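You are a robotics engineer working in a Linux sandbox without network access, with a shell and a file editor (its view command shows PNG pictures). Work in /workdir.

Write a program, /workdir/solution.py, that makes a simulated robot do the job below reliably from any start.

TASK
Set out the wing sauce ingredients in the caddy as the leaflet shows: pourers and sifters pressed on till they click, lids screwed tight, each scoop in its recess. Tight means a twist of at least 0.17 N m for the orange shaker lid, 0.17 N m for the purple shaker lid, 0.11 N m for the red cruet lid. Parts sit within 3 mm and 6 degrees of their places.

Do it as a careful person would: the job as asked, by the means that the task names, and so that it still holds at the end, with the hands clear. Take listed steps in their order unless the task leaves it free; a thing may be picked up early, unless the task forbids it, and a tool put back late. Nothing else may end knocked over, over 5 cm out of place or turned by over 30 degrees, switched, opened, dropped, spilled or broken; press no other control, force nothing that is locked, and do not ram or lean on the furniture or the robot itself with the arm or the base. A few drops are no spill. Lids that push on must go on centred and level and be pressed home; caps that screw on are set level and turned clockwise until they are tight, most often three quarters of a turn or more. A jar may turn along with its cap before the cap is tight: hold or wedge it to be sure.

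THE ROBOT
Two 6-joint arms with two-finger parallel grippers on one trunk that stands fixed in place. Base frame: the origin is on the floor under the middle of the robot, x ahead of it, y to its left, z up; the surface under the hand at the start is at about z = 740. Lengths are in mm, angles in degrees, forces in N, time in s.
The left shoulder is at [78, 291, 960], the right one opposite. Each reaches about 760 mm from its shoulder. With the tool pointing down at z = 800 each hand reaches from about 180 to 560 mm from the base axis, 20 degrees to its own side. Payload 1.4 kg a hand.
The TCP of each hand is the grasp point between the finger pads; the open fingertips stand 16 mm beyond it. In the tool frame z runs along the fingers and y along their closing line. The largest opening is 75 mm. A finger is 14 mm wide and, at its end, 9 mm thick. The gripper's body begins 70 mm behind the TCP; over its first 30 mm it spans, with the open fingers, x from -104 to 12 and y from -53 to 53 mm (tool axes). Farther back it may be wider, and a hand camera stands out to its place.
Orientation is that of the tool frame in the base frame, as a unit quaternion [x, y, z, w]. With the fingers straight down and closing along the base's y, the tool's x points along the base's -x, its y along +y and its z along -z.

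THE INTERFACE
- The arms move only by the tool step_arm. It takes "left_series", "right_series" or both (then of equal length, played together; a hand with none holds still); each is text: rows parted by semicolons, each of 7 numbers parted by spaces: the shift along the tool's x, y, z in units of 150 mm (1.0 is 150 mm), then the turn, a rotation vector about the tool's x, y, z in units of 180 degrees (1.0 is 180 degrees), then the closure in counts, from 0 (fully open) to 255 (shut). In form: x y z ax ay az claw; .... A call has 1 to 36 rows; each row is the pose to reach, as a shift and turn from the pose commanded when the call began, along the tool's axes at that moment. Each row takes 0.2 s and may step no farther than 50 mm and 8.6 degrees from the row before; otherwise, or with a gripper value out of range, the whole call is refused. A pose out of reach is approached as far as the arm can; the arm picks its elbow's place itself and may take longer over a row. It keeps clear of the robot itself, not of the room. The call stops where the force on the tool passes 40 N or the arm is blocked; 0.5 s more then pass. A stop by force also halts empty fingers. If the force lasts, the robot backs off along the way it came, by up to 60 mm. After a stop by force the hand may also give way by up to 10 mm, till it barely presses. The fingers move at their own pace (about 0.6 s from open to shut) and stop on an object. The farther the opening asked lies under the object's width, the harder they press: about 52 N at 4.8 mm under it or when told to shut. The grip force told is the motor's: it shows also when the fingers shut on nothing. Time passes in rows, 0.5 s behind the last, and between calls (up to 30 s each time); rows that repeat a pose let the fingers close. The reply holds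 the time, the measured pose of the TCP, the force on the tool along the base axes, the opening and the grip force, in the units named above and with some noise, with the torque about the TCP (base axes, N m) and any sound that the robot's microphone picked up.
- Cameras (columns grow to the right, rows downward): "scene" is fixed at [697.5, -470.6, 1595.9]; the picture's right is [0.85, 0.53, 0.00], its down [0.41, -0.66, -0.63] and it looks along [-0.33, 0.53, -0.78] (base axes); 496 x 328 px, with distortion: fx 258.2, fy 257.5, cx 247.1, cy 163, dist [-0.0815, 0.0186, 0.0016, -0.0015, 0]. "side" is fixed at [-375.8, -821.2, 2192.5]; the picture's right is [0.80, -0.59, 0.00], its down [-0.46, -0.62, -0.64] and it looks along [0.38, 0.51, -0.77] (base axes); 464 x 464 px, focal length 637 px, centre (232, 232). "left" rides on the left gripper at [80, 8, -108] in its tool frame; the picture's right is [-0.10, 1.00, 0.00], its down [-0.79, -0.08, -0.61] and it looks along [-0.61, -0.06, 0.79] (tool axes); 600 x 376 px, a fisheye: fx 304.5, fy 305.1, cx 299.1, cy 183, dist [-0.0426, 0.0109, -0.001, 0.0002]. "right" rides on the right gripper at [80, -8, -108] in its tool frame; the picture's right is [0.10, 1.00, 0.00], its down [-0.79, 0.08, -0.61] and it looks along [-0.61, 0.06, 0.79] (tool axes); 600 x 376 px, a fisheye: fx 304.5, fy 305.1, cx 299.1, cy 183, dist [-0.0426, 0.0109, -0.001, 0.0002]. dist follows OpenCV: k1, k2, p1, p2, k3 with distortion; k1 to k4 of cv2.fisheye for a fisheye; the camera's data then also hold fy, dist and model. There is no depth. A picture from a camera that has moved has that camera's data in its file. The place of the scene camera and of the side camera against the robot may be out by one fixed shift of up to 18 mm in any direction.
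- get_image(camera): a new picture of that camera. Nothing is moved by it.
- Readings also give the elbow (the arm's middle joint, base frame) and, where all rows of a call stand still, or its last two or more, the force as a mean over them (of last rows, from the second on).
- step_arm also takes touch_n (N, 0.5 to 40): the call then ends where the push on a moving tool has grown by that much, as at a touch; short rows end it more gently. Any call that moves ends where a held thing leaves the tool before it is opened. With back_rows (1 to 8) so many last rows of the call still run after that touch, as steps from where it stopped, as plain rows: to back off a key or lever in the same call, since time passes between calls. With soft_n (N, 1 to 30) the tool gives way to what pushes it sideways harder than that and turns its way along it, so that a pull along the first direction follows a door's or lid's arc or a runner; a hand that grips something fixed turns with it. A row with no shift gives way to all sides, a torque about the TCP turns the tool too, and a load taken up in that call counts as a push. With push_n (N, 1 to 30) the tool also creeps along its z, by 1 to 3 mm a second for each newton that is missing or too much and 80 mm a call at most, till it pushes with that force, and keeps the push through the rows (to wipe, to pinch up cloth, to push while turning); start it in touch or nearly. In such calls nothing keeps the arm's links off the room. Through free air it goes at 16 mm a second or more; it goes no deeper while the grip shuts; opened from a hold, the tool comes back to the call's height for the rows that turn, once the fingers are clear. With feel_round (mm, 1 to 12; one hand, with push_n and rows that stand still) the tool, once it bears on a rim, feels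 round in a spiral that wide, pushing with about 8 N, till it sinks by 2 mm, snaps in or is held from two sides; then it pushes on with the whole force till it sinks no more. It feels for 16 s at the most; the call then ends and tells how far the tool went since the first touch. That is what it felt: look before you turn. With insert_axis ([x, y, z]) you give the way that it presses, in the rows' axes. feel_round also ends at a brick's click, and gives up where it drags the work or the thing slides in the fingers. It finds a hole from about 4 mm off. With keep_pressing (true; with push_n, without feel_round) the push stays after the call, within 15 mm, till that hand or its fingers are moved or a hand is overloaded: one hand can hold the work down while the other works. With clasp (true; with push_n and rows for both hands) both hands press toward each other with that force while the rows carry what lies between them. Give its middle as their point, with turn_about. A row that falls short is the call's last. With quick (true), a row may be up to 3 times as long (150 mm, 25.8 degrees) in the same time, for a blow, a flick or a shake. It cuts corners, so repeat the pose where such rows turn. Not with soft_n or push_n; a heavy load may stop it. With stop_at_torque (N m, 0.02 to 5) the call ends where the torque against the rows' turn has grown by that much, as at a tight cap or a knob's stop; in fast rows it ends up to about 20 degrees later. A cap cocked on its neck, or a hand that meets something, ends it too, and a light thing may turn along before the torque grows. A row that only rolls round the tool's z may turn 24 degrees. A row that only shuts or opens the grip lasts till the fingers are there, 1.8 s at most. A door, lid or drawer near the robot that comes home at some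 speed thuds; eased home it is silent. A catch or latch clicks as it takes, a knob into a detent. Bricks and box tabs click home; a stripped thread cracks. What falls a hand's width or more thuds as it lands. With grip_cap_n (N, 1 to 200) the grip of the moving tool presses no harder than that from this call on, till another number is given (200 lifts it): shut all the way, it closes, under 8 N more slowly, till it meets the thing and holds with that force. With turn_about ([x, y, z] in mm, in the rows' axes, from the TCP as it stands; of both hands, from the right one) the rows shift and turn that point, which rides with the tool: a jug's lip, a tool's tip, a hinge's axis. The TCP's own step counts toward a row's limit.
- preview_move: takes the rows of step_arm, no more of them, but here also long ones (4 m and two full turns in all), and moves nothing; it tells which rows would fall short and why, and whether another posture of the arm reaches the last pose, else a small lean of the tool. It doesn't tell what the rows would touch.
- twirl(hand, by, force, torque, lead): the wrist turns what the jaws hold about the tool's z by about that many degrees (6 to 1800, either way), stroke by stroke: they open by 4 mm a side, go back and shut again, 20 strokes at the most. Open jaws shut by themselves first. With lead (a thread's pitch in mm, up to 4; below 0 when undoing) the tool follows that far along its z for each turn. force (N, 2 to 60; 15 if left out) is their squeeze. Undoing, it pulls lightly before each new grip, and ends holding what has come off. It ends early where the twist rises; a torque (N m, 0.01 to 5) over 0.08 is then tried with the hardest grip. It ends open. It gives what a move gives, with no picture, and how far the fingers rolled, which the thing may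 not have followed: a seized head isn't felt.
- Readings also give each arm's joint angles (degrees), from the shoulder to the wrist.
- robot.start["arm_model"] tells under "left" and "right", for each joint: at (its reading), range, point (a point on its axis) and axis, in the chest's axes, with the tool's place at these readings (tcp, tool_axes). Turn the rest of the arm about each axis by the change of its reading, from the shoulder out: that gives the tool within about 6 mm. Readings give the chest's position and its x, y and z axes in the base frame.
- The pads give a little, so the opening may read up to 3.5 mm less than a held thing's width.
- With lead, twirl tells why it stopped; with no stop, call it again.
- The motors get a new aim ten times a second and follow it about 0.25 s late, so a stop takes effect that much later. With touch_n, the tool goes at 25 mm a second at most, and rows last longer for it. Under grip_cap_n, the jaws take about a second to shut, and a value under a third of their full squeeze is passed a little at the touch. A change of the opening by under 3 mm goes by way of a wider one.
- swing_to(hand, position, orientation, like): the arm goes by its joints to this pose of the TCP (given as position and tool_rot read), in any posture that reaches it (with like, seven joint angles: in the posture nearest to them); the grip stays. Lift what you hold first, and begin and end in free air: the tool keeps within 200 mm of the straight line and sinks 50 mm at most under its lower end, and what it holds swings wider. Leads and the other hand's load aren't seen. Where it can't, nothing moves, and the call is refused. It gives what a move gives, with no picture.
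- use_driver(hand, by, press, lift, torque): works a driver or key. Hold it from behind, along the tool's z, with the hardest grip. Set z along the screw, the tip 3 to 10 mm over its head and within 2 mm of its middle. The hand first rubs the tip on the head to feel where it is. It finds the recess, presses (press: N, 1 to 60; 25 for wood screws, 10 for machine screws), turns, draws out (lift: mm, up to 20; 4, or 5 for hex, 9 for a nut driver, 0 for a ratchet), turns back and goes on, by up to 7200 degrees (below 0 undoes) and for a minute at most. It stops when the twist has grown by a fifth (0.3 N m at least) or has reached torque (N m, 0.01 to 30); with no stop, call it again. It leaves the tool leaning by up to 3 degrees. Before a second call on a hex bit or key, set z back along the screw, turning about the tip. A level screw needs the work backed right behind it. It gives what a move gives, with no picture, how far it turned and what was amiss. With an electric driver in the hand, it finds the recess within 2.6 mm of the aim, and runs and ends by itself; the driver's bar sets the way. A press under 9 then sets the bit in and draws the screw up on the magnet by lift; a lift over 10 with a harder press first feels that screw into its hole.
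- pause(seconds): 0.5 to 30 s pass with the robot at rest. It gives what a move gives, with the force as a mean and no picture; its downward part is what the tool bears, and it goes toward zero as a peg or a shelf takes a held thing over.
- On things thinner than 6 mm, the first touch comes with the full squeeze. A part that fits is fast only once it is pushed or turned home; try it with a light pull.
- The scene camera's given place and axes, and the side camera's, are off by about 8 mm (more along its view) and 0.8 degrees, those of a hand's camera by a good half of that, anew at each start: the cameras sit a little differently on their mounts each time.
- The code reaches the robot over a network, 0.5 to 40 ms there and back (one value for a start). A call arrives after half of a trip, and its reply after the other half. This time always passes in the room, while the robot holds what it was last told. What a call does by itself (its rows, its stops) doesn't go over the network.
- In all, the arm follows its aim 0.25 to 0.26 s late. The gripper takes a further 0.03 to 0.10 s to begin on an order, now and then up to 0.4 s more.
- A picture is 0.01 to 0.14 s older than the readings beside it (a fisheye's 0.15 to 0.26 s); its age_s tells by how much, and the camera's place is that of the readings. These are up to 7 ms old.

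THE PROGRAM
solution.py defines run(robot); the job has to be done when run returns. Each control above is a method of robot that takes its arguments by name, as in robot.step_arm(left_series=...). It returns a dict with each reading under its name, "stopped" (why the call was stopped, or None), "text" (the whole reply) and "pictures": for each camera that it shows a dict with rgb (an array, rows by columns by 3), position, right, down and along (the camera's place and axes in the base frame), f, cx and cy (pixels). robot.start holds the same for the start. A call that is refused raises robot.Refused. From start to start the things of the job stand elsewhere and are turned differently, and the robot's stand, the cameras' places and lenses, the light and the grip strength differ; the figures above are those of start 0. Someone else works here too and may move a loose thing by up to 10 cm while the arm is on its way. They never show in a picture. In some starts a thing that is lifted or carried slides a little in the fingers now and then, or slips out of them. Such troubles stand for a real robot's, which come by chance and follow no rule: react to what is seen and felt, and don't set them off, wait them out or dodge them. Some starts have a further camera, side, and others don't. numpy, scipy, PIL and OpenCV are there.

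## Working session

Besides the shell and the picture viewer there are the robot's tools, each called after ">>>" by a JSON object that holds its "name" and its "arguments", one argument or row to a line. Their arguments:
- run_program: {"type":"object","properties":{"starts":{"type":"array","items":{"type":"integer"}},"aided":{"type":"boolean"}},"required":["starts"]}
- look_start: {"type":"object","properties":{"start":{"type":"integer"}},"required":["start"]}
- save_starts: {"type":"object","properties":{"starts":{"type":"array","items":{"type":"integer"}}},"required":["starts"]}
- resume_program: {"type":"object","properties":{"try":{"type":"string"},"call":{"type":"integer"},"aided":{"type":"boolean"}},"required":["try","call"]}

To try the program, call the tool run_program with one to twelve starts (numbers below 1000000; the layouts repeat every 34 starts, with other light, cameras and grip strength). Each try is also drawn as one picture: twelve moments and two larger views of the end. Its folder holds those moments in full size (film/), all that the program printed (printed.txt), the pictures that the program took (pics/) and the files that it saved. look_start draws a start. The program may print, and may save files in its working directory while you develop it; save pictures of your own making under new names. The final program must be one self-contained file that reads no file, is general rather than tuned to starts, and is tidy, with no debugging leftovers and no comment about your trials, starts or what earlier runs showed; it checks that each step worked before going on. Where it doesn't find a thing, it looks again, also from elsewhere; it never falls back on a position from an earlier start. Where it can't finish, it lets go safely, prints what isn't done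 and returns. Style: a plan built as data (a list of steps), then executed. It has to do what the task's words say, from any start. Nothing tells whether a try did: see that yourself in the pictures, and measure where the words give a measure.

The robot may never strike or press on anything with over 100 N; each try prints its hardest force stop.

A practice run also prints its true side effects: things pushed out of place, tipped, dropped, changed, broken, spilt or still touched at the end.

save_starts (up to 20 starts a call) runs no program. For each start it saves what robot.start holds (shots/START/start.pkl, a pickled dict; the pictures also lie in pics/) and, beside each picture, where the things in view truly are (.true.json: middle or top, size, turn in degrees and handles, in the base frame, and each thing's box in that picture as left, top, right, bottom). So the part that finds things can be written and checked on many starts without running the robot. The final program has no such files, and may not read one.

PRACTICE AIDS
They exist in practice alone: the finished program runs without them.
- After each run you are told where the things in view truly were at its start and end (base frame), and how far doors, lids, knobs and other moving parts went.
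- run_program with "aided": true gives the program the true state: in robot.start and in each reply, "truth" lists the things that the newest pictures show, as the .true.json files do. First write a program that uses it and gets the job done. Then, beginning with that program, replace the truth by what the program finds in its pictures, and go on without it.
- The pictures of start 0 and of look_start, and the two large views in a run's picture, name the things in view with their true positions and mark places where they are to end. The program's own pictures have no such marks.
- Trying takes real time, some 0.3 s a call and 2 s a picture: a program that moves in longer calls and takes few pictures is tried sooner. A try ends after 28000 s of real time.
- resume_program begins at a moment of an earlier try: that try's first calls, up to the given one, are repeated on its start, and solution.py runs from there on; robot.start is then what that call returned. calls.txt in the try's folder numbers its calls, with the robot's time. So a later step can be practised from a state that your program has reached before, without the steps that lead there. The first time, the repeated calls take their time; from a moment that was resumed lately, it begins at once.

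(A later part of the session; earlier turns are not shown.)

```bash
cd /workdir && cat src/07_crew.py; cat dev/xd.py; cat dev/cfg.json
```

```text
# ---------------------------------------------------------------------------- moving and looking

CADDY_CORNERS = np.array([[x, y, DECK_Z] for x in (-150, 0, 150) for y in (-100, 100)], float)
GLIMPSE = 0.12
VIEW_NOISE = np.diag(np.square([0.5, 0.5, 0.5, 0.1, 0.1, 0.1]))


class Crew:
    """The two arms, of which one works while the other waits aside, and what they know of the room."""

    def __init__(self, robot):
        self.calibration = Calibration()
        self.room = Room(self.calibration)
        self.arms = {hand: Arm(robot, hand, self.calibration) for hand in SIDE}
        self.rng = np.random.default_rng(0)
        self.parked, self.surveyed, self.bamboo, self.failures = set(), False, {}, {}
        self.arm, self.held, self.goal, self.caddy_lost = self.arms["right"], None, None, False

    def gaps(self, obstacles, tools):
        """For each pose, how far the hand and its load are from the obstacles, the robot's body and its limits."""
        arm = self.arm
        opening = max(arm.opening, 75 * (1 - arm.closure / 255))
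        load = block_balls(self.held.kind.solids, self.held.frame) if self.held else NO_LOAD
        return np.array([clearance(arm.hand, tools, np.vstack([hand_balls(opening), load]), obstacles),
                         body_clearance(self.calibration, arm.hand, tools, opening, load),
                         15 + 2 * reach_margin(self.calibration, arm.hand, tools)])

    def go(self, tool, high=False):
        """Takes the hand, with what it carries, to a pose by a free way; if high, over all that may stand about."""
        arm, filled = self.arm, self.held is not None and self.held.kind.family == "bottle"
        gaps = partial(self.gaps, self.room.overhead() if high or not self.surveyed else self.room.obstacles())
        self.goal = arm.hand, tool
        for boldness in range(3) if reach_margin(self.calibration, arm.hand, tool) > -7 else ():
            way = Roadmap(arm.hand, np.array([arm.tool, tool]), gaps, filled, boldness).route()
            if way is not None:
                self.parked.discard(arm.hand)
                return arm.move(way, 140 if filled else 200)
        raise Setback("there is no free way")

    def hovering(self, tool_at):
        """Of the poses at some height over a place, the one to carry from; high for a scoop, which may swing down."""
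        for height in (70, 50) if self.held.kind.family == "scoop" else ():
            if self.gaps(self.room.obstacles(), tool_at(height)).min() > 8:
                return tool_at(height)
        return tool_at(35)

    def back_off(self):
        """Takes the hand a short straight way clear of what it may have touched."""
        arm, obstacles = self.arm, self.room.obstacles()
        home = unit((shoulder(arm.hand) - arm.tool[:3, 3]) * [1, 1, 0])
        for way in (40 * UP, 20 * UP, 30 * UP + 20 * home, (25, 0, 30), 25 * home, (30, 0, 0)):
            tools = np.concatenate([[arm.tool], between(arm.tool, shift(*way) @ arm.tool, 8)])
            margins = self.gaps(obstacles, tools)
            if (margins > np.minimum(margins[:, :1] - 2, 8)).all():
                with suppress(Setback):
                    arm.move(tools[1:], 60)
                    break
        arm.moved = False

    def check_hold(self):
        if self.held is not None and abs(self.arm.opening - self.held.width) > 4:
            raise Setback("it slipped out of the fingers")

    def park(self, hand):
        if hand not in self.parked:
            self.arm, heading = self.arms[hand], 63 * SIDE[hand]
            self.go(tool_pose(shoulder(hand) + rz(heading) @ [250, 0, 40], heading, 0))
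            self.parked.add(hand)

    def use(self, hand):
        for other in SIDE:
            if other != hand:
                self.park(other)
        self.arm = self.arms[hand]
        return self.arm

    def viewpoints(self):
        """Poses high over the table, drawn by chance, and where each puts the camera."""
        hand = self.arm.hand
        stances = self.rng.uniform([170, -130, 890, -85, -25], [620, 680, 1120, 85, 45], (2500, 5))
        tools = tools_of(hand, stances * [1, SIDE[hand], 1, 1, 1])
        tools = tools[reach_margin(self.calibration, hand, tools) > 4]
        tools = tools[clearance(hand, tools, hand_balls(75), self.room.overhead()) > 30]
        tools = tools[body_clearance(self.calibration, hand, tools, 75) > 25]
        return tools, tools @ self.calibration.mount[hand]

    def look_from(self, tool):
        """A picture from this pose, or from as far as the hand gets."""
        self.arm.closure = 0
        try:
            self.go(tool, high=self.arm.tool[2, 3] > TABLE_Z + TALLEST + 30)
        except Setback:
            self.back_off()
        return self.arm.look()

    def see_caddy(self, shot, hidden=None):
        """Corrects the calibration by the caddy in a picture; gives the fit if it shows."""
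        view, covariance = self.calibration.expect(shot)
        fit = locate(shot, caddy_edges, view, covariance + VIEW_NOISE, hidden)
        shot.caddy_absent = fit.seen > 0.3 and fit.support < 0.4
        if fit.support < 0.56 or fit.seen < 0.08 or fit.surprise > 5:
            return None
        self.calibration.update(shot, fit)
        shot.camera = self.calibration.camera(shot.hand, shot.joints, shot.play)
        return fit

    def calibrate(self, sightings):
        """Looks at the caddy from postures that differ widely, and adds what it sees to the sightings."""
        arm, (tools, cameras) = self.arm, self.viewpoints()
        joints, shots, count = joints_for(arm.hand, tools), [], 0
        middle = table_points(60)[norm(table_points(60)[:, :2] - [420, 110]) < 260]
        while count < 6:
            if len(shots) == 14:
                raise Setback("the caddy is not in sight")
            shown = arm.lens.quality(apply(self.room.caddy, CADDY_CORNERS) if sightings else middle, cameras)
            shown = np.minimum(shown, 0.7).mean(1)
            novelty = np.min([norm((joints - shot.joints) * [2, 1, 1, 1, 1, 0.7]) for shot in shots] or [shown], 0)
            shot = self.look_from(tools[np.argmax(novelty * (shown > 0.85 * shown.max()))])
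            shots.append(shot)
            fit = (count >= 2 and self.see_caddy(shot)) or find_caddy(shot)
            if fit is not None:
                count += 1
                sightings.append((shot, fit))
                self.calibration.start_over(sightings)
        self.calibration.mount[arm.hand] = find_mount(shots)
        cover_gripper(arm.lens, self.calibration.mount[arm.hand])
        self.bring_up_to_date(shots)
        self.bamboo[arm.hand] = bamboo_colour(shots, self.room.caddy)
        return shots

    def bring_up_to_date(self, shots):
        for shot in shots:
            shot.camera = self.calibration.camera(shot.hand, shot.joints, shot.play)
            shot.bamboo = self.bamboo.get(shot.hand)
            cover_gripper(shot, self.calibration.mount[shot.hand])

    def scan(self, hand, points, shots, most):
        """Takes more pictures with a hand, till each of the points shows well in two."""
        arm, (tools, cameras) = self.use(hand), self.viewpoints()
        shown, chosen = np.minimum(arm.lens.quality(points, cameras), 0.7), []
        best = np.sort([np.zeros(len(points))] * 2 + [np.minimum(shot.quality(points), 0.7) for shot in shots], 0)[-2:]
        for _ in range(most):
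            gains = (np.maximum(np.sqrt(shown) - np.sqrt(best[1]), 0) + 0.4 * np.maximum(shown - best[0], 0)).mean(1)
            if chosen and gains.max() < 0.015:
                break
            chosen.append(gains.argmax())
            best = np.sort(np.vstack([best, shown[chosen[-1]]]), 0)[-2:]
        more = [self.look_from(tools[k]) for k in sorted(chosen, key=lambda k: SIDE[hand] * tools[k, 1, 3])]
        self.bring_up_to_date(more)
        return more

    def open_table(self, hand, beyond=0):
        """Points on a hand's half of the table round the caddy, but not on it."""
        points = table_points(30)
        ahead, aside = (points - self.room.caddy[:3, 3])[:, :2].T * [[1], [SIDE[hand]]]
        off_caddy = CADDY_BLOCKS[0].distance(apply(inverse(self.room.caddy), points)) > 0
        return points[off_caddy & (np.abs(ahead - 45) < 265 + beyond) & (aside > -30) & (aside < 530 + beyond)]

    def survey(self):
        """Calibrates both arms and finds all that stands on the table."""
        sightings, shots = [], []
        for hand in ("right", "left"):
            self.use(hand)
            shots += self.calibrate(sightings)
            self.bring_up_to_date(shots)
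            shots += self.scan(hand, self.open_table(hand), shots, 6)
        find_furniture(self.room, shots)
        doubtful = find_things(self.room, list(KINDS), shots, False)
        for hand in ("left", "right") * 2:
            unfurnished = len(self.room.trays) < 2 or self.room.leaflet is None
            if doubtful or unfurnished:
                shots += self.scan(hand, self.open_table(hand, 100), [], 4)
                if unfurnished:
                    find_furniture(self.room, shots)
                doubtful = find_things(self.room, doubtful, shots, True)
        self.surveyed = True

    def search(self, name, seat):
        """Looks for a thing anew: round where it was last missed, on its seat if that is near, then all over."""
        room, points, hands, tours, leads = self.room, table_points(25), list(SIDE), [], []
        for last in room.missed_at(name)[-1:]:
            hands.sort(key=lambda hand: norm(shoulder(hand) - last))
            tours = [(hands[0], points[norm((points - last)[:, :2]) < far], 3) for far in (130, 250)]
        for hand, area, most in tours + [(hand, self.open_table(hand, 100), 6) for hand in hands]:
            shots = self.scan(hand, area, [], most)
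            leads = sorted(leads + fresh_leads(room, name, shots), key=lambda lead: -lead[0])
            if leads and leads[0][0] > LIKELY:
                break
            if find_on_seat(room, name, seat, shots):
                return
        if not leads:
            raise Impasse("it is nowhere in sight")
        room.put(name, leads[0][1])

    def cover(self, shot, name=""):
        """What hides the thing of this name in a picture; without a name, what hides the caddy."""
        more = [(raised(self.room.caddy, -1.5), block) for block in CADDY_BLOCKS] + self.room.rims() if name else []
        if self.held is not None and self.held.kind.name != name:
            more += [(self.arm.tool @ self.held.frame, block) for block in self.held.kind.solids]
        return self.room.cover(shot, [name], more)

    def look(self):
        """A picture by the hand at work, with the calibration corrected by the caddy in it."""
        shot = self.arm.look()
        hidden = self.cover(shot)
        if self.see_caddy(shot, hidden) is None and shot.quality(apply(self.room.caddy, CADDY_CORNERS)).max() > 0.3:
            before = self.calibration.covariance
            self.calibration.loosen(6, 2)
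            if self.see_caddy(shot, hidden) is None:
                self.calibration.covariance = before
                if shot.caddy_absent and not self.caddy_lost:
                    self.caddy_lost = True
                    raise Setback("the caddy does not show where it should be")
        return shot

    def refind_caddy(self):
        """Looks at the caddy from above, wherever it has gone."""
        tools, cameras = self.viewpoints()
        shown = np.minimum(self.arm.lens.quality(apply(self.room.caddy, 1.4 * CADDY_CORNERS), cameras), 0.7).mean(1)
        for tool in tools[np.argsort(-shown)[:20:5]]:
            shot = self.look_from(tool)
            fit = self.see_caddy(shot, self.cover(shot))
            if fit is None and (fit := find_caddy(shot)) is not None:
                found = shot.camera @ fit.frame
                self.calibration.state[-3:] = *found[:2, 3], yaw_of(found)
                self.calibration.loosen(20, 5)
                fit = self.see_caddy(shot, self.cover(shot))
            if fit is not None:
                self.caddy_lost = False
                return
        raise Setback("the caddy is not in sight")

    def see(self, shot, track, base, doubt=None, turns=(0,)):
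        return track.see(shot, base, self.cover(shot, track.kind.name), doubt, turns)


class Track:
    """A thing's pose in some frame of reference, refined picture by picture.

    A doubt holds four deviations: sideways, upward, in lean and in yaw.
    """
    depth_noise, proof = 0.008, 0.08

    def __init__(self, name, frame, doubt):
        self.kind, self.frame, self.fallen = KINDS[name], frame, is_fallen(frame)
        self.covariance, self.shown, self.support = self.spread(doubt), 0.0, 0.0

    def spread(self, doubt):
        sideways, upward, lean, yaw = doubt
        if self.fallen:
            return np.diag(np.square([sideways, upward, sideways, lean, yaw, 0.01]))
        return np.diag(np.square([sideways, sideways, upward, lean, lean, yaw if self.kind.period else 0.01]))

    def see(self, shot, base, hidden, doubt=None, turns=(0,)):
        """Tells whether the picture shows the thing.

        With a doubt or a covariance, it may have moved by that much, after one of the turns. That
        is believed only where the picture clearly speaks for it.
        """
        view = inverse(shot.camera) @ base @ self.frame
        prior, slack = self.covariance + self.spread((0.3, 0.3, 0.1, 0.2)), self.spread((0.6, 0.6, 0.1, 0.5))
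        fit = unmoved = locate(shot, self.kind.edges, view, prior + slack, hidden)
        if doubt is not None:
            wide, points = doubt if np.ndim(doubt) == 2 else self.spread(doubt), self.kind.rims(False).places
            for turned in turns:
                other = locate(shot, self.kind.edges, view @ pose(rz(turned)), prior + wide, hidden)
                other = locate(shot, self.kind.edges, other.frame, 0.1 * wide + slack, hidden)
                apart = norm(shot.project(apply(other.frame, points)) - shot.project(apply(unmoved.frame, points)))
                if other.support > max(fit.support, unmoved.support + self.proof) and apart.mean() > 1.5:
                    fit = other
            prior = prior if fit is unmoved else prior + wide
        self.shown, self.support = fit.seen, fit.support
        if fit.support < max(0.48, 0.62 - 0.6 * fit.seen) or fit.seen < GLIMPSE:
            return False
        ray = np.r_[inverse(fit.frame)[:3, 3], 0, 0, 0]
        noise = np.linalg.inv(fit.information / 2 + np.eye(6) / 400) + self.depth_noise ** 2 * np.outer(ray, ray)
        gain = prior @ np.linalg.inv(prior + noise)
        self.frame = self.frame @ from_twist(gain @ twist(inverse(view) @ fit.frame))
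        self.covariance = prior - gain @ prior
        self.covariance = (self.covariance + self.covariance.T) / 2
        return True


class Held(Track):
    """A thing between the fingers, kept in the tool's frame. Its size says little about its distance."""
    depth_noise, proof = 0.03, 0.12

    def __init__(self, track, arm, hold, was_loose):
        super().__init__(track.kind.name, track.frame, (0.5, 0.3, 0.3, 2))
        self.origin, self.was_loose = track.frame, was_loose
        self.width, self.opening, self.rise = arm.opening, hold.opening, hold.rise
        self.frame, self.covariance = inverse(arm.tool) @ track.frame, self.covariance + track.covariance
        self.frame[1, 3] -= apply(self.frame, hold.point)[1]

    def sliding(self):
        """How the thing may slide between the pads, as a covariance."""
        tool = inverse(self.frame)
        (x, y, z), pivot = tool[:3, :3].T, apply(tool, GRIP_POINT)
        ways = np.array([np.r_[x, 0, 0, 0], np.r_[z, 0, 0, 0], np.r_[np.radians(1) * np.cross(pivot, y), y]])
        ways *= [[2.5], [2.5], [12]] if self.kind.family == "scoop" else 5
        return ways.T @ ways
import json,traceback,contextlib
R=None; CREW=None
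def short(n): return n.replace('half ','h').replace('tablespoon','TB').replace('teaspoon','ts').replace(' scoop','').split()[0]
def N(): return R.base+len(R.log)
def say(*a): print(N(),*a,flush=True)
def tcaddy():
    c=R.truth.get('bamboo caddy'); return None if c is None else pose(rz(c['yaw']),[*c['centre'][:2],740])
def tin(n):
    """true frame in the caddy"""
    t=R.truth.get(n)
    if t is None or tcaddy() is None: return None
    F=inverse(tcaddy())@pose(rz(t['yaw']),[*t['centre'][:2],t['centre'][2]-t['size'][2]/2])
    return F@shift(0,t['size'][1]/2-t['size'][0]/2,0) if 'scoop' in n else F
def tstr(n):
    F=tin(n); return 'no truth' if F is None else f"true {F[:3,3].round(1)} yaw {yaw_of(F):.0f} tilt {R.truth[n]['tilt']}"
def hook(owner,name):
    def deco(f):
        old=owner[name] if isinstance(owner,dict) else getattr(owner,name)
        new=lambda *a,**k: f(old,*a,**k)
        if isinstance(owner,dict): owner[name]=new
        else: setattr(owner,name,new)
    return deco
G=globals()
@hook(Track,'see')
def _(old,s,shot,base,hidden,doubt=None,turns=(0,)):
    before=s.frame; ok=old(s,shot,base,hidden,doubt,turns); ch=twist(inverse(before)@s.frame); F=inverse(CREW.room.caddy)@base@s.frame; T=tin(s.kind.name)
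    shot.rec['fits'].append((s.kind.name,inverse(shot.camera)@base@s.frame,s.support,s.shown,ok,inverse(shot.camera)@base@before,R.truth.get(s.kind.name)))
    if doubt is not None or not ok or s.kind.name in CREW.room.seated:
        say(f'   see {short(s.kind.name)} {"ok" if ok else "NO"} sup {s.support:.2f} seen {s.shown:.2f} ch {ch.round(1)} lean {lean_of(F):.1f}',('' if T is None else f'err {(F-T)[:3,3].round(1)}'))
    return ok
@hook(Crew,'see_caddy')
def _(old,s,shot,hidden=None):
    b=inverse(shot.camera)@s.room.caddy; fit=old(s,shot,hidden)
    if fit is not None: shot.rec['fits'].append(('caddy',fit.frame,fit.support,fit.seen,True,b,R.truth.get('bamboo caddy'))); shot.rec['camera']=shot.camera
    if s.surveyed:
        d=twist(inverse(s.room.caddy)@shot.camera@b) if fit else 0
        say('   caddy',('--' if fit is None else f'sup {fit.support:.2f} seen {fit.seen:.2f} surprise {fit.surprise:.1f} d {d.round(1)}'))
    return fit
@hook(G,'take')
def _(old,crew,name,hand,leaving):
    say('take',short(name),hand); r=old(crew,name,hand,leaving); a=crew.arm
    say('  taken stance',stance_of(hand,a.tool).round(0),'open',a.opening,'in hand',crew.held.frame[:3,3].round(1),'F',a.force.round(1),tstr(name)); return r
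@hook(G,'close_on')
def _(old,crew,track,tool_at,rise,width):
    try: return old(crew,track,tool_at,rise,width)
    finally: a=crew.arm; say('  closed off',(apply(a.tool,GRIP_POINT)-apply(tool_at(track.frame),GRIP_POINT)).round(1),'opening',a.opening,'/',width,'F',a.force.round(1))
def _pl(name):
    @hook(Placing,name)
    def _(old,s,*a):
        try: return old(s,*a)
        finally: say(f'  {name} off {twist(inverse(s.room.caddy@s.seat)@s.arm.tool@s.held.frame).round(1)} push {s.arm.push:.1f} heard {s.arm.heard!r} stop {s.arm.stop}',stance_of(s.arm.hand,s.arm.tool)[3:].round(0) if name=='approach' else '',tstr(s.held.kind.name))
for _n in ('approach','descend','tap','press','let_go'): _pl(_n)
@hook(Arm,'stir')
def _(old,a,*b): say('  STIR',b[2:]); return old(a,*b)
@hook(Arm,'bear')
def _(old,a,tool,push,*b,**k):
    r=old(a,tool,push,*b,**k); R.extra.append(('bear',N(),R.tag,a.hand,tool,a.tool,push,a.force,a.moment,a.heard,a.stop,a.opening)); return r
@hook(G,'leave')
def _(old,crew,step,placing,*a):
    r=old(crew,step,placing,*a); say('  left',r,tstr(step.name),'seat',placing.seat[:3,3].round(1)); return r
@hook(G,'check_seat')
def _(old,crew,shot,name,seat):
    r=old(crew,shot,name,seat); say('  check_seat',short(name),np.round(r[0],1)); return r
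@hook(G,'tighten')
def _(old,crew,step):
    n=len(R.extra); checkpoint(R,'tighten '+step.name,(crew,LEFT))
    try: return old(crew,step)
    finally:
        B=[e for e in R.extra[n:] if isinstance(e,tuple) and e[0]=='bear' and e[6]==2]
        say('  twists',' '.join(f'{heading_of(e[5]):.0f}:{e[8][2]:.2f}' for e in B),tstr(step.name))
@hook(G,'persist')
def _(old,crew,name,action,tries=4):
    R.tag=name; n=N(); t=time.process_time(); f=getattr(action,'func',action); isstep=name in KINDS and f is not bring_forward
    if isstep: checkpoint(R,'before '+name,(crew,LEFT))
    r=old(crew,name,action,tries)
    if N()>n: say('STEP',f.__name__,name,r,N()-n,'calls cpu %.0f'%(time.process_time()-t)); R.save()
    if name in CFG.get('stop',()) and isstep: raise SystemExit
    return r
@hook(Crew,'survey')
def _(old,s):
    old(s); R.extra.append(('state',s.calibration.state,dict(s.calibration.mount)))
    say('survey',s.calibration.state[-3:].round(0),'trays',len(s.room.trays),'leaf',s.room.leaflet is not None,' '.join(f'{short(n)}:'+('MISSING' if n not in s.room.loose else '?' if tin(n) is None else '%.0f'%norm((inverse(s.room.caddy)@s.room.loose[n]-tin(n))[:2,3])) for n in KINDS),'cpu %.0f'%time.process_time())
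    checkpoint(R,'survey',(s,LEFT))
def watch(o,t):
    n=t['name']; d=np.array(t['centre'])-o['centre']
    if CREW is not None and CREW.held is not None and CREW.held.kind.name==n: return
    if norm(d)>3.5 or abs(t['tilt']-o['tilt'])>4 or (n=='bamboo caddy' and norm(d)>1.5): say('  !! MOVED',short(n),d,'to',t['centre'],'yaw',o['yaw'],t['yaw'],'tilt',o['tilt'],t['tilt'])
@hook(Arm,'send')
def _(old,a,rows):
    if N()>CFG.get('calls',1500): raise SystemExit
    r=old(a,rows); h=CREW and CREW.held
    if h and a is CREW.arm: R.extra.append(('held',N(),h.kind.name,a.tool,h.frame,R.truth.get(h.kind.name),a.opening,CREW.room.caddy))
    if not r: say('  STOP',a.stop,'F',a.force.round(1),stance_of(a.hand,a.tool).round(0))
    return r
CFG=json.load(open('/workdir/dev/cfg.json'))
def run(robot):
    global R,CREW,LEFT
    R=robot=Recorder(robot); R.watch=watch; resumed=robot.start['clock']>1
    try:
        if resumed:
            CREW,LEFT=restore(robot,CFG['ck']); pass
            for a in CREW.arms.values():
                j=a.joints; a.read(robot.start); a.command=a.command+a.joints-j; cover_gripper(a.lens,CREW.calibration.mount[a.hand]); say('resumed',a.hand,(a.joints-j).round(1))
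        else: keep_lens(robot); CREW,LEFT=Crew(robot),list(PLAN)
        with open('dev.txt','w') as f, contextlib.redirect_stdout(f): carry_out(CREW,LEFT); [persist(CREW,h+' hand',partial(CREW.park,h)) for h in SIDE]
    except SystemExit: pass
    except Exception: traceback.print_exc(file=sys.stdout)
    finally:
        robot.save()
        for n,F in seats_of(PLAN).items():
            T=tin(n)
            if T is not None and n not in [s.name for s in LEFT]: print(short(n),*(T-F)[:3,3].round().astype(int),'y%.0f'%wrap(yaw_of(T),KINDS[n].period or 1),'t%d'%R.truth[n]['tilt'],end='|')
        print('\n'+''.join(l[:110]+'\n' for l in open('dev.txt').read().splitlines() if l[:1].isalpha() and not l.startswith('CK'))[-700:],end='')
        print('LEFT',[short(s.name) for s in LEFT],'calls',N(),'cpu %.0f'%time.process_time())
MODE={}; TODROP=[]; DRNG=None; ARMED=False; ROUNDS={}
@hook(G,'run')
def _(old,robot):
    global DRNG
    L=json.load(open('/workdir/dev/layouts.json')); T=robot.start['truth']
    l=min(L,key=lambda l:sum(norm(np.array(t['centre'])-L[l].get(t['name'],t['centre'])) for t in T))
    MODE.update(CFG.get('modes',{}).get(l,{})); TODROP[:]=[n for n in KINDS if KINDS[n].family in MODE.get('drop',())]; DRNG=np.random.default_rng(int(l)+CFG.get('seed',0)); print('layout',l,end=' ')
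    return old(robot)
class Opener:
    def __init__(s,r,h,c): s.r,s.h,s.c=r,h,c; s.Refused=r.Refused
    def step_arm(s,**k):
        rows=k[s.h+'_series'].split('; '); rows[-5:]=[' '.join(x.split()[:6])+f' {s.c}' for x in rows[-5:]]
        return s.r.step_arm(**{s.h+'_series':'; '.join(rows)})
@hook(Crew,'go')
def _(old,s,tool,high=False):
    global ARMED
    ARMED=s.held is not None and s.held.kind.name in TODROP
    try: return old(s,tool,high)
    finally: ARMED=False
@hook(Arm,'send')
def _(old,a,rows):
    global ARMED
    if not ARMED or len(rows)<9: return old(a,rows)
    ARMED=False; name=CREW.held.kind.name; TODROP.remove(name); k=int(DRNG.integers(6,len(rows)+1)); total=len(rows); rows=rows[:k]
    if k>30: old(a,rows[:k-20]); rows=rows[k-20:]
    a.robot=Opener(R,a.hand,int(np.clip(255*(1-(a.opening+12)/75),0,255)))
    try: old(a,rows)
    finally: a.robot=R
    say('DROP',name,f'row {k}/{total} foot',(inverse(CREW.room.caddy)@a.tool@CREW.held.frame)[:3,3].round(0)); raise Setback('dropped')
@hook(Crew,'search')
def _(old,s,name,seat):
    checkpoint(R,'search '+name,(s,LEFT)); t=time.process_time()
    try: return old(s,name,seat)
    finally:
        F=s.room.frames().get(name); T=R.truth.get(name); C=tcaddy()
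        say('SEARCH',name,'none' if F is None else f'found {apply(inverse(s.room.caddy)@F,KINDS[name].top/2*UP).round(0)} lean {lean_of(F):.0f}','true',None if T is None or C is None else (apply(inverse(C),T['centre']).round(0),T['tilt']),'cpu %.0f'%(time.process_time()-t))
@hook(G,'persist')
def _(old,crew,name,action,tries=4):
    f=getattr(action,'func',action)
    if name in KINDS and f is not bring_forward:
        ROUNDS[name]=ROUNDS.get(name,0)+1
        if ROUNDS[name]>MODE.get('rounds',9) or (KINDS[name].family!='bottle' and name not in MODE.get('only',KINDS)): return False
        tries+=name in TODROP
    return old(crew,name,action,tries)
{"calls": 1300, "modes": {"30": {"drop": ["bottle"], "only": [], "rounds": 1}, "31": {"drop": ["bottle"], "only": [], "rounds": 1}, "0": {"drop": ["bottle"], "only": [], "rounds": 1}, "1": {"drop": ["bottle"], "only": [], "rounds": 1}, "2": {"drop": ["bottle"], "only": [], "rounds": 1}, "3": {"drop": ["bottle"], "only": [], "rounds": 1}, "7": {"drop": ["bottle"], "only": [], "rounds": 1}, "10": {"drop": ["bottle"], "only": [], "rounds": 1}, "4": {"drop": ["pourer", "sifter", "lid", "scoop"], "rounds": 1}, "12": {"drop": ["pourer", "sifter", "lid", "scoop"], "rounds": 1}, "23": {"only": ["beige pourer"], "rounds": 1}, "16": {"only": ["half teaspoon scoop"], "rounds": 1}}}
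```

```bash
cd /workdir && for s in 200 201 204 205 206 207 211 214; do echo "== $s"; grep -nE "DROP|SEARCH|^[a-z].*: |STOP" runs/040_start$s/dev.txt | cut -c1-150 | sed 's/^[0-9]*://' ; done | head -150
```

```text
== 200
139 DROP ginger shaker row 6/13 foot [ -3. -25.  99.]
ginger shaker: dropped
150 SEARCH ginger shaker found [ -11. -140.   44.] lean 0 true (array([  -6., -137.,   44.]), 0) cpu 11
197 DROP soy cruet row 7/12 foot [-178.   48.   68.]
soy cruet: dropped
208 SEARCH soy cruet found [-301.  -33.   65.] lean 0 true (array([-302.,  -31.,   65.]), 0) cpu 2
259 DROP garlic shaker row 22/27 foot [ 45.  77. 122.]
garlic shaker: dropped
279 SEARCH garlic shaker found [-83.  65.  79.] lean 24 true (array([-76.,  66.,  77.]), 33) cpu 33
garlic shaker: the grip missed
347 SEARCH garlic shaker found [-59.  16.  41.] lean 93 true (array([-74.,  13.,  51.]), 100) cpu 77
garlic shaker: it is not where it was
407 SEARCH garlic shaker found [-92.   5.  44.] lean 89 true (array([-74.,  13.,  51.]), 100) cpu 89
garlic shaker: it is not where it was
468 SEARCH garlic shaker none true (array([-74.,  13.,  51.]), 100) cpu 89
garlic shaker: it is nowhere in sight
485 DROP vinegar cruet row 11/18 foot [-92.   7.  97.]
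vinegar cruet: dropped
496 SEARCH vinegar cruet found [-238.   43.   67.] lean 0 true (array([-237.,   43.,   67.]), 0) cpu 2
543 DROP maple cruet row 8/12 foot [115.  97.  88.]
maple cruet: dropped
555 SEARCH maple cruet found [138. -12.  82.] lean 0 true (array([  4., 142.,  64.]), 0) cpu 15
maple cruet: it is not where it was
568 SEARCH maple cruet found [  2. 142.  64.] lean 0 true (array([  4., 142.,  64.]), 0) cpu 8
== 201
84 DROP ginger shaker row 13/19 foot [-79.  63.  87.]
ginger shaker: dropped
141 SEARCH ginger shaker found [ 109. -133.   19.] lean 93 true (array([-273.,   92.,   29.]), 90) cpu 129
ginger shaker: no hand can bring it there
156 DROP garlic shaker row 15/16 foot [66. 78. 75.]
garlic shaker: dropped
167 SEARCH garlic shaker found [-5. 51. 81.] lean 0 true (array([-4., 53., 81.]), 0) cpu 3
215 DROP soy cruet row 10/15 foot [-127.   36.   82.]
soy cruet: dropped
226 SEARCH soy cruet found [-152.  -84.   79.] lean 0 true (array([-154.,  -85.,   79.]), 0) cpu 2
274 DROP vinegar cruet row 6/16 foot [-163.  164.  101.]
vinegar cruet: dropped
285 SEARCH vinegar cruet found [-273.  191.   63.] lean 0 true (array([-274.,  189.,   63.]), 0) cpu 2
334 DROP maple cruet row 18/26 foot [ 45.  77. 158.]
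maple cruet: dropped
372 SEARCH maple cruet found [-207.  215.   22.] lean 90 true (array([-207.,  214.,   22.]), 90) cpu 64
maple cruet: no hand can bring it there
== 204
137 DROP ginger shaker row 22/24 foot [-3. 76. 73.]
ginger shaker: dropped
148 SEARCH ginger shaker found [-116.   47.   78.] lean 0 true (array([-110.,   48.,   78.]), 0) cpu 20
195 DROP garlic shaker row 17/23 foot [ 28.  84. 135.]
garlic shaker: dropped
252 SEARCH garlic shaker found [-359. -108.   26.] lean 94 true (array([-87., 198.,  31.]), 90) cpu 107
garlic shaker: it is not where it was
312 SEARCH garlic shaker none true (array([-87., 198.,  31.]), 90) cpu 84
garlic shaker: it is nowhere in sight
328 DROP soy cruet row 9/12 foot [-135.   76.   73.]
soy cruet: dropped
339 SEARCH soy cruet found [-268.   57.   65.] lean 0 true (array([-265.,   57.,   65.]), 0) cpu 2
386 DROP vinegar cruet row 9/18 foot [-122.    6.  106.]
vinegar cruet: dropped
397 SEARCH vinegar cruet found [-232.  -57.   67.] lean 0 true (array([-232.,  -56.,   67.]), 0) cpu 2
443 DROP maple cruet row 12/25 foot [-50. 168.  93.]
maple cruet: dropped
500 SEARCH maple cruet found [152.  46.  73.] lean 18 true (array([-86., 157.,  22.]), 90) cpu 81
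maple cruet: it is not where it was
541 SEARCH maple cruet found [-103.  162.   25.] lean 88 true (array([-86., 157.,  22.]), 90) cpu 61
maple cruet: no hand can bring it there
== 205
82 DROP ginger shaker row 11/16 foot [-35.  63. 105.]
ginger shaker: dropped
93 SEARCH ginger shaker found [-140.   -5.   62.] lean 0 true (array([-139.,   -5.,   62.]), 0) cpu 14
142 DROP garlic shaker row 17/28 foot [-70.  30. 162.]
garlic shaker: dropped
199 SEARCH garlic shaker found [-379. -151.   31.] lean 89 true (array([-266.,  -34.,   29.]), 90) cpu 120
garlic shaker: no hand can bring it there
vinegar cruet: there is no free way
240 DROP vinegar cruet row 16/19 foot [-62.  85.  80.]
vinegar cruet: dropped
251 SEARCH vinegar cruet found [-142.  -83.   40.] lean 91 true (array([-141.,  -83.,   42.]), 90) cpu 13
324 DROP maple cruet row 22/22 foot [146.  90. 102.]
maple cruet: dropped
336 SEARCH maple cruet found [92. 75. 98.] lean 0 true (array([92., 72., 98.]), 0) cpu 3
392 DROP soy cruet row 6/15 foot [-253.  178.   93.]
soy cruet: dropped
403 SEARCH soy cruet found [-310.  238.   61.] lean 0 true (array([-309.,  236.,   61.]), 0) cpu 9
== 206
82 DROP ginger shaker row 15/16 foot [-1. 77. 76.]
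ginger shaker: dropped
93 SEARCH ginger shaker found [-74.  43.  78.] lean 0 true (array([-66.,  47.,  78.]), 0) cpu 15
140 DROP soy cruet row 9/18 foot [-240.   66.  147.]
soy cruet: dropped
151 SEARCH soy cruet found [-339.   77.   65.] lean 0 true (array([-336.,   78.,   65.]), 0) cpu 3
197 DROP garlic shaker row 7/21 foot [-160.   22.  114.]
garlic shaker: dropped
208 SEARCH garlic shaker found [-280.   19.   51.] lean 0 true (array([-279.,   21.,   51.]), 0) cpu 3
256 DROP vinegar cruet row 11/24 foot [-220.    6.   75.]
vinegar cruet: dropped
267 SEARCH vinegar cruet found [-346.   33.   67.] lean 0 true (array([-344.,   34.,   67.]), 0) cpu 3
312 DROP maple cruet row 12/20 foot [ 61. 112. 141.]
maple cruet: dropped
370 SEARCH maple cruet found [-69. 138.  64.] lean 0 true (array([-70., 135.,  64.]), 0) cpu 68
== 207
81 DROP ginger shaker row 14/15 foot [-5. 71. 73.]
ginger shaker: dropped
101 SEARCH ginger shaker found [24. 73. 56.] lean 88 true (array([23., 70., 55.]), 90) cpu 53
181 DROP soy cruet row 8/31 foot [ 368. -147.  145.]
soy cruet: dropped
192 SEARCH soy cruet found [ 490. -118.   61.] lean 0 true (array([ 488., -114.,   61.]), 0) cpu 2
243 DROP vinegar cruet row 9/26 foot [241.  13. 177.]
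vinegar cruet: dropped
254 SEARCH vinegar cruet found [334. -36.  67.] lean 0 true (array([333., -34.,  67.]), 0) cpu 2
303 DROP garlic shaker row 9/21 foot [292.  59.  93.]
garlic shaker: dropped
341 SEARCH garlic shaker found [341.  55.  29.] lean 91 true (array([341.,  56.,  29.]), 90) cpu 64
417 DROP maple cruet row 6/10 foot [150.  55.  74.]
maple cruet: dropped
428 SEARCH maple cruet found [276. -66.  27.] lean 89 true (array([278., -71.,  26.]), 90) cpu 26
maple cruet: no hand can bring it there
== 211
108 DROP ginger shaker row 15/15 foot [-0. 75. 73.]
ginger shaker: dropped
165 SEARCH ginger shaker found [ 81. -92.  38.] lean 91 true (array([-35., 148.,  35.]), 122) cpu 121
ginger shaker: it is not where it was
225 SEARCH ginger shaker found [150.   4.  39.] lean 90 true (array([-35., 148.,  35.]), 122) cpu 124
ginger shaker: no hand can bring it there
240 DROP garlic shaker row 12/16 foot [43. 68. 82.]
garlic shaker: dropped
298 SEARCH garlic shaker found [-83.  -9.  48.] lean 85 true (array([-87., -31.,  43.]), 90) cpu 111
garlic shaker: it is not where it was
312 SEARCH garlic shaker found [-87. -30.  42.] lean 91 true (array([-87., -31.,  43.]), 90) cpu 19
394 DROP soy cruet row 15/19 foot [-150.   65.   85.]
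soy cruet: dropped
405 SEARCH soy cruet found [-250.   -2.   65.] lean 0 true (array([-250.,   -2.,   65.]), 0) cpu 10
452 DROP vinegar cruet row 19/20 foot [-63.  81.  78.]
vinegar cruet: dropped
509 SEARCH vinegar cruet found [-99. -43.  43.] lean 88 true (array([-95.,  -8.,  46.]), 104) cpu 77
vinegar cruet: no hand can bring it there
524 DROP maple cruet row 18/27 foot [126.  13. 116.]
maple cruet: dropped
536 SEARCH maple cruet found [ -9. -12.  82.] lean 0 true (array([ -6., -12.,  82.]), 0) cpu 3
== 214
86 DROP ginger shaker row 13/15 foot [ 0. 78. 76.]
ginger shaker: dropped
97 SEARCH ginger shaker found [41.  1. 62.] lean 0 true (array([42., -1., 62.]), 0) cpu 14
143 DROP garlic shaker row 18/18 foot [63. 77. 74.]
garlic shaker: dropped
181 SEARCH garlic shaker found [69. 77. 62.] lean 0 true (array([78., 75., 57.]), 52) cpu 88
garlic shaker: it is not where it was
240 SEARCH garlic shaker found [-211.   17.   30.] lean 90 true (array([78., 75., 57.]), 52) cpu 104
garlic shaker: it is not where it was
302 SEARCH garlic shaker none true (array([78., 75., 57.]), 52) cpu 103
garlic shaker: it is nowhere in sight
```

```bash
cd /workdir && cat dev/d.py | head -120; cat src/05_planning.py
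```

```text
import sys,pickle,time,glob; sys.path[:0]=['/workdir','/workdir/tools','/workdir/dev']
from lib import *; from mont import mont
np.set_printoptions(precision=2,suppress=True,linewidth=170)
def folder(run,start='*'): return sorted(glob.glob(f'/workdir/runs/{run:03d}_start{start}'))[0]
def records(run,start='*'):
    f=folder(run,start); L=pickle.load(open(f+'/log.pkl','rb'))
    for e in L['extra']:
        if isinstance(e,dict): e['folder']=f
    return L
def mkshot(e):
    C=e['camera']; rgb=cv2.imread(f"{e['folder']}/sh/{e['call']}.png")[...,::-1]
    S=Shot(dict(rgb=rgb,f=e['focal'][0],fy=e['focal'][1],cx=e['centre'][0],cy=e['centre'][1],dist=e['dist'],right=C[:3,0],down=C[:3,1],along=C[:3,2],position=C[:3,3]),e['hand'],e['opening'])
    S.joints,S.play,S.tag,S.rec,S.bamboo=e['joints'],e['play'],e['tag'],e,e.get('bamboo')
    cover_gripper(S,e['mount']); return S
def load(run,start='*',tag=None):
    L=records(run,start); cal=Calibration()
    for e in L['extra']:
        if isinstance(e,tuple) and e[0]=='state': cal.state,cal.mount=e[1],e[2]
    return [mkshot(e) for e in L['extra'] if isinstance(e,dict) and (tag is None or e['tag']==tag)],cal,L
def gam(rgb,g=0.75): return (255*(np.clip(rgb,0,255)/255)**g).astype(np.uint8)
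def crop(S,at,half=45,k=4,edges=None,frame=None,g=0.75):
    """pinhole view toward `at`, upright, +-half mm, k px/mm"""
    eye=S.camera[:3,3]; z=unit(at-eye); x=unit(np.cross(z,UP)+1e-6); y=np.cross(z,x); t=(np.arange(int(2*half*k))+.5)/k-half
    im=gam(sample(S.rgb,S.pixels(at+t[None,:,None]*x+t[:,None,None]*y),cv2.INTER_CUBIC),g)
    if edges is not None:
        P=apply(frame,edges.places)-eye; P=P/(P@z)[:,None]*norm(at-eye)
        for u,v in zip(P@x,P@y): cv2.circle(im,(int((u+half)*k),int((v+half)*k)),1 if k>2.5 else 0,(0,255,0),-1)
    return im
def draw(shot,items,k=1,g=0.8):
    im=cv2.resize(gam(shot.rgb,g),None,fx=k,fy=k,interpolation=cv2.INTER_CUBIC)
    for model,frame,*col in items:
        if frame is None: continue
        for u in shot.project(apply(frame,model(inverse(frame)[:3,3]).places)): cv2.circle(im,(int((u[0]+.5)*k),int((u[1]+.5)*k)),0 if k<2 else 1,col[0] if col else (0,255,0),-1)
    return im
def frames(s,cal):
    from layouts import truth
    T=truth(s%34); c=T['bamboo caddy']; G=cal.caddy@inverse(pose(rz(c['yaw']),[*c['centre'][:2],740])); F={}
    for n,t in T.items():
        if n not in KINDS: continue
        F[n]=G@pose(rz(t['yaw']),[*t['centre'][:2],t['centre'][2]-t['size'][2]/2])
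        if 'scoop' in n: F[n]=F[n]@shift(0,t['size'][1]/2-t['size'][0]/2,0)
    return F
def recs(run,start='*'): return {e['call']:e for e in records(run,start)['extra'] if isinstance(e,dict)}
def showfit(e,name,half=40,k=4,both=True,g=0.6):
    S=mkshot(e); f=[x for x in e['fits'] if x[0]==name][-1]; F=S.camera@f[1]; K=KINDS[name]
    at=apply(F,[0,-35 if K.family=='scoop' else 0,K.top*(0.6 if K.family=='bottle' else .5)]); E=K.edges(inverse(f[1])[:3,3])
    a=crop(S,at,half,k,None,None,g); b=crop(S,at,half,k,E,F,g); cv2.putText(b,f"{e['call']} {f[2]:.2f}",(4,14),0,.5,(255,255,0),1)
    return [a,b] if both else [b]
def save(ims,cols,name='a'):
    h,w=ims[0].shape[:2]; ims=[cv2.resize(i,(w,h)) for i in ims]; ims+=[np.zeros_like(ims[0])]*(-len(ims)%cols)
    cv2.imwrite(f'/workdir/view/{name}.png',np.vstack([np.hstack(ims[i:i+cols]) for i in range(0,len(ims),cols)])[...,::-1])
def true_frame(e,name,caddy=None):
    """true pose (my base frame) of a thing at a record, mapped through the caddy"""
    f=[x for x in e['fits'] if x[0]==name][-1]; t=f[6]
    if t is None: return None
    F=pose(rz(t['yaw']),[*t['centre'][:2],(t['centre'][2]-t['size'][2]/2+t['foot_top_z'][0])/2 if 'foot_top_z' in t else t['centre'][2]-t['size'][2]/2])
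    if 'scoop' in name: F=F@shift(0,t['size'][1]/2-t['size'][0]/2,0)
    return caddy@F
def gauge(run,start='*'):
    L=records(run,start); st=[e for e in L['extra'] if isinstance(e,tuple) and e[0]=='state'][0][1]; c=L['truth']['bamboo caddy']
    return Calibration._caddy(st)@inverse(pose(rz(c['yaw']),[*c['centre'][:2],740])),pose(rz(c['yaw']),[*c['centre'][:2],740])
def load_ck(run,start,call):
    """(crew,left,truth) of a checkpoint, offline"""
    import types,lib
    m=types.ModuleType('solmod'); m.__dict__.update(vars(lib)); sys.modules['solmod']=m; f=folder(run,start); first=pickle.load(open(f+'/ck/lens.pkl','rb'))
    class U(pickle.Unpickler):
        def persistent_load(s,p):
            if p=='robot': return None
            if p[0]=='kind': return KINDS[p[1]]
            if p[0]=='step': return replace(next(x for x in PLAN if x.name==p[1]),stage=p[2])
            S=Shot(first[p[1]],p[1]); cover_gripper(S,nominal_mount(p[1])); return S
    (crew,left),truth=U(open(f'{f}/ck/{call}.pkl','rb')).load()
    for k,v in dict(fast=set(),missed=[]).items(): crew.room.__dict__.setdefault(k,v)
    return crew,left,truth
def last_ck(run,start,call): return max(c for c in (int(x.split('/')[-1][:-4]) for x in glob.glob(folder(run,start)+'/ck/[0-9]*.pkl')) if c<=call)
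def tool_at_call(L,crew,hand,c):
    r=L['log'][c-1][2]; return crew.calibration.tool(hand,joints_for(hand,pose(Rotation.from_quat(r[hand+'_tool_rot']).as_matrix(),r[hand+'_position'])),0),r
def nearest(room,T,opening,skip=(),k=4):
    balls=hand_balls(opening); out=[]
    items=[('floor%d'%i,x) for i,x in enumerate(room.floors())]+[('rim',x) for x in room.rims()]+[('card',room.card()),('step',(room.caddy,CADDY_BLOCKS[1]))]+[(n,(F,b)) for n,F in room.frames(skip).items() for b in KINDS[n].solids]
    for n,(F,b) in items:
        d=b.distance(apply(inverse(F)@T,balls[:,:3]))-balls[:,3]; out.append((round(d.min(),1),n[:12],balls[d.argmin()].round().tolist()))
    return sorted(out)[:k]
def why(room,name,F=None,top=6):
    F=room.frames()[name] if F is None else F; H=holds_on(room,name); skip=[name]+room.stack(F); out=[]
    for hand in SIDE:
        T=F@H.tools; reach=reach_margin(room.calibration,hand,np.array([T,raised(T,50)])).min(0)
        for i in np.where(reach>-8)[0]:
            op=H.openings[i]; balls=hand_balls(op,TIP_BALLS-[0,5.5,0,0])
            g=float(clearance(hand,T[i],balls,room.walls(skip),25.)); fl=float(clearance(hand,T[i],balls[balls[:,2]<3.5],room.floors(),25.)); b=float(body_clearance(room.calibration,hand,np.array([lifted(T[i],u) for u in (0,32,55)]),op).min())
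            out.append((min(g-1,fl+1,b-2,reach[i]+3.5),hand,stance_of(hand,T[i]).round(0),H.points[i],reach[i],g,fl,b,T[i],op))
    for o in sorted(out,key=lambda o:-o[0])[:top]: print('%.1f'%o[0],o[1],o[2],o[3],'reach %.1f gap %.1f floor %.1f body %.1f'%o[4:8],[(float(a),b,c) for a,b,c in nearest(room,o[8],o[9],skip,3) if 'floor' not in b][:1])
def plan_view(room,centre,half=150,s=3,tools=(),name='/workdir/tmp/plan.png'):
    img=np.full((2*half*s,2*half*s,3),255,np.uint8)
    def px(P): return np.c_[(centre[1]-P[:,1]+half)*s,(centre[0]-P[:,0]+half)*s].astype(np.int32)
    for F,b in room.obstacles()+[(pose(),PLATE)]:
        if b.width<1500: cv2.polylines(img,[px(apply(F,b.outline(200)[0]))],True,(0,0,0),1)
    for n,F in room.frames().items(): cv2.putText(img,n[:12],tuple(px(F[None,:3,3])[0].tolist()),0,.4,(200,0,0))
    for T,op in tools:
        B=hand_balls(op); P=apply(T,B[:,:3])
        for p,b in zip(px(P),B): cv2.circle(img,tuple(p.tolist()),int(b[3]*s),(0,0,255) if b[2]>0 else (0,160,0),1)
    if name: cv2.imwrite(name,img)
    return img
# ---------------------------------------------------------------------------- planning

# The hand as balls (x, y, z, radius) in the tool's frame; a finger's y counts from its pad.
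TIP_BALLS = np.array([[x, 4.5, z, 4.5] for z in (11.3, 4) for x in (2.5, -4)])
FINGER_BALLS = np.vstack([TIP_BALLS] + [[[x, y, z, radius] for x in xs] for xs, y, z, radius in (
    ((-31.5,), 2.5, 3, 2.5), ((-31.5, -23, -14), 9.5, 3, 2.5), ((-28, -17), 5.7, -1, 5.7), ((-28, -13, 1.5), 6, -9, 6),
    ((-49.5, -38, 2.5), 4, -20.5, 4), ((-49.5, -37, -24, -11, 2.5), 15, -20.5, 4.5),
    ((-76, -62, 1.5), 5, -37, 5), ((-76, -60, -45, -30, -14, 1.5), 20, -37, 5.5),
    ((-86, -66, -45, -24, -4), 13, -55, 12))])
BODY_BALLS = np.array([[x, y, -79, 15] for x in (-2, -30, -60, -90) for y in (-40, -13, 13, 40)]
                      + [[x, y, -75, 5] for x in (7, -99) for y in (-48, 48)]
                      + [[-44, 0, z, 31] for z in (-115, -150, -180)] + [[x, 0, -122, 11] for x in (15, 35, 55)]
                      + [[87, y, -118, 19] for y in (-8, 8)])
NO_LOAD = np.zeros((0, 4))
PLATE = Block(400, 900, 0, PLATE_Z - 69, PLATE_Z, x=PLATE_X - 200)
ROBOT_BLOCKS = (PLATE, disc(90, 0, 1700), disc(134, PLATE_Z, 1020, x=60, y=300), disc(134, PLATE_Z, 1020, x=60, y=-300))
PLAN_LOW, PLAN_HIGH = JOINT_LOW + [8, 8, 26, 7, 10, 8], JOINT_HIGH - [8, 8, 17, 7, 10, 8]


def hand_balls(opening, more=NO_LOAD):
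    finger = np.vstack([FINGER_BALLS, more]) + [0, opening / 2, 0, 0]
    return np.vstack([finger, finger * [1, -1, 1, 1], BODY_BALLS])


def block_balls(blocks, frame):
    """Balls that fill out a thing's blocks."""
    balls = []
    for block in blocks:
        radius = min(block.width, block.depth, block.high - block.low) / 2
        spans = (block.width, block.depth, block.high - block.low)
        ticks = [np.linspace(-1, 1, 1 + int(np.ceil((span - 2 * radius) / 16))) * (span / 2 - radius) for span in spans]
        places = np.stack(np.meshgrid(*ticks), -1).reshape(-1, 3) + [block.x, block.y, (block.low + block.high) / 2]
        balls.append(np.c_[apply(frame, places), np.full(len(places), radius)])
    return np.vstack(balls)


def reach_margin(calibration, hand, tools):
    """Degrees between the joints and their limits; negative where a pose is out of reach."""
    q = calibration.readings(hand, tools)
    return np.minimum(q - PLAN_LOW, PLAN_HIGH - q).min(-1)


def clearance(hand, tools, balls, obstacles, far=40.0):
    """For each pose, the least distance from the arm to the obstacles, (frame, block) each."""
    shape, tools = tools.shape[:-2], tools.reshape(-1, 4, 4)
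    q = joints_for(hand, tools)
    elbow, wrist, cuff = np.moveaxis(forward(hand, q)[1][:, 1:], 1, 0)
    motor = cuff + 62 * (rz(-SIDE[hand] * q[:, 0]) @ ry(q[:, 1:4].sum(1) - 180))[:, :, 0]
    limbs = np.stack([motor, wrist, 0.7 * wrist + 0.3 * elbow, 0.4 * wrist + 0.6 * elbow], 1)
    places = np.concatenate([apply(tools, balls[:, :3]), limbs], 1)
    radii, least = np.r_[balls[:, 3], 40, 40, 36, 36], np.full(len(tools), far)
    lowest = (places[..., 2] - radii).min(1)
    for frame, block in obstacles:
        back = inverse(frame)
        near = block.distance(apply(back, tools[:, :3, 3])) < 330
        if frame[2, 2] > 0.99:
            near &= lowest < frame[2, 3] + block.high + far
        if near.any():
            least[near] = np.minimum(least[near], (block.distance(apply(back, places[near])) - radii).min(1))
    return least.reshape(shape)


def body_clearance(calibration, hand, tools, opening, load=NO_LOAD):
    """The arm's distance from the robot's body, reckoned as its guard does: by the readings."""
    read = forward(hand, calibration.readings(hand, tools))[0]
    return clearance(hand, read, np.vstack([hand_balls(opening), load]), [(pose(), block) for block in ROBOT_BLOCKS])


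def heading_of(tools):
    return np.degrees(np.arctan2(-tools[..., 0, 1], tools[..., 1, 1]))


def stance_of(hand, tools):
    """Tool poses as place, heading (from the arm's own bearing) and tilt."""
    heading, place = heading_of(tools), tools[..., :3, 3]
    tilt = np.degrees(np.arctan2((tools[..., :3, 2] * rz(heading)[..., 0]).sum(-1), -tools[..., 2, 2]))
    return np.concatenate([place, np.stack([wrap(heading - bearing(hand, place)), tilt], -1)], -1)


def tools_of(hand, stances):
    return tool_pose(stances[..., :3], stances[..., 3] + bearing(hand, stances[..., :3]), stances[..., 4])


class Roadmap:
    """Stances drawn by chance between two tool poses, for finding a free way from one to the other.

    gaps gives three margins for each of many poses: from the room, the robot's body and the joints' limits.
    The bolder the map (0, 1, 2), the farther it strays and the closer it passes things.
    """
    SCALE = np.array([1, 1, 0.6, 1.5, 2.0])

    def __init__(self, hand, tools, gaps, keep_tilt, boldness):
        self.hand, self.gaps, self.verdicts = hand, gaps, {}
        self.margins = np.array([[(28, 15, 5)[boldness]], [15 - 5 * boldness], [15 - 5 * boldness]])
        self.ends = ends = stance_of(hand, tools)
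        self.slants = twist(inverse(tools_of(hand, ends)) @ tools)
        self.at_ends = gaps(tools)[:, None] - [1 + boldness ** 3, 1 + boldness]
        rng, count = np.random.default_rng(boldness), 260 * (1 + 2 * boldness)
        spread = np.array([90, 90, 60, 35, 0 if keep_tilt else 18]) * rng.uniform(0.1, 1.3 + boldness / 2, (count, 1))
        part = np.clip(rng.uniform(-0.2 * boldness, 1 + 0.2 * boldness, (count, 1)), 0, 1)
        loose = ends[0] + part * (ends[1] - ends[0]) + [0, 0, 50, 0, 0] + spread * rng.standard_normal((count, 5))
        nodes = np.vstack([ends + [0, 0, rise, 0, 0] for rise in (25, 50, 85, 120, 160)] + [loose])
        self.nodes = np.vstack([ends, nodes[self.free(nodes)][:110 + 40 * boldness]])

    def tools(self, stances):
        """The poses for these stances; near the ends they take on the slant of the closing line there."""
        from_ends = norm((stances[:, None] - self.ends) * self.SCALE) + 1e-6
        shares = np.maximum(1 - from_ends / 150, 0) * from_ends[:, ::-1] / from_ends.sum(1, keepdims=True)
        return tools_of(self.hand, stances) @ from_twist(shares @ self.slants)

    def free(self, stances):
        from_ends, tools = norm((stances[:, None] - self.ends) * [1, 1, 0.3, 1.5, 2.0]), self.tools(stances)
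        needed = np.minimum(self.margins, (self.at_ends + 0.2 * from_ends).min(-1))
        return (self.gaps(tools) > needed).all(0)

    def leg(self, first, second):
        start, end = self.nodes[[first, second]]
        return np.linspace(start, end, 2 + int(norm((end - start) * self.SCALE) / 8))[1:]

    def is_open(self, *pair):
        if pair not in self.verdicts:
            self.verdicts[pair] = self.free(self.leg(*pair)).all()
        return self.verdicts[pair]

    def straightened(self, way):
        corners = [0]
        while corners[-1] != 1:
            corners.append(next(node for node in way[::-1] if self.is_open(corners[-1], node)))
        return self.tools(np.vstack([self.leg(*pair) for pair in zip(corners, corners[1:])]))

    def route(self):
        """Tool poses on a free way; None without one."""
        costs, way = (norm((self.nodes[:, None] - self.nodes) * self.SCALE) + 25) ** 1.5, [0, 1]
        for _ in range(500):
            blocked = next((pair for pair in zip(way, way[1:]) if not self.is_open(*pair)), None)
            if blocked is None:
                return self.straightened(way)
            costs[blocked] = costs[blocked[::-1]] = np.inf
            lengths, before = dijkstra(costs, indices=1, return_predecessors=True)
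            if not np.isfinite(lengths[0]):
                break
            way = [0]
            while way[-1] != 1:
                way.append(before[way[-1]])
        return None
```

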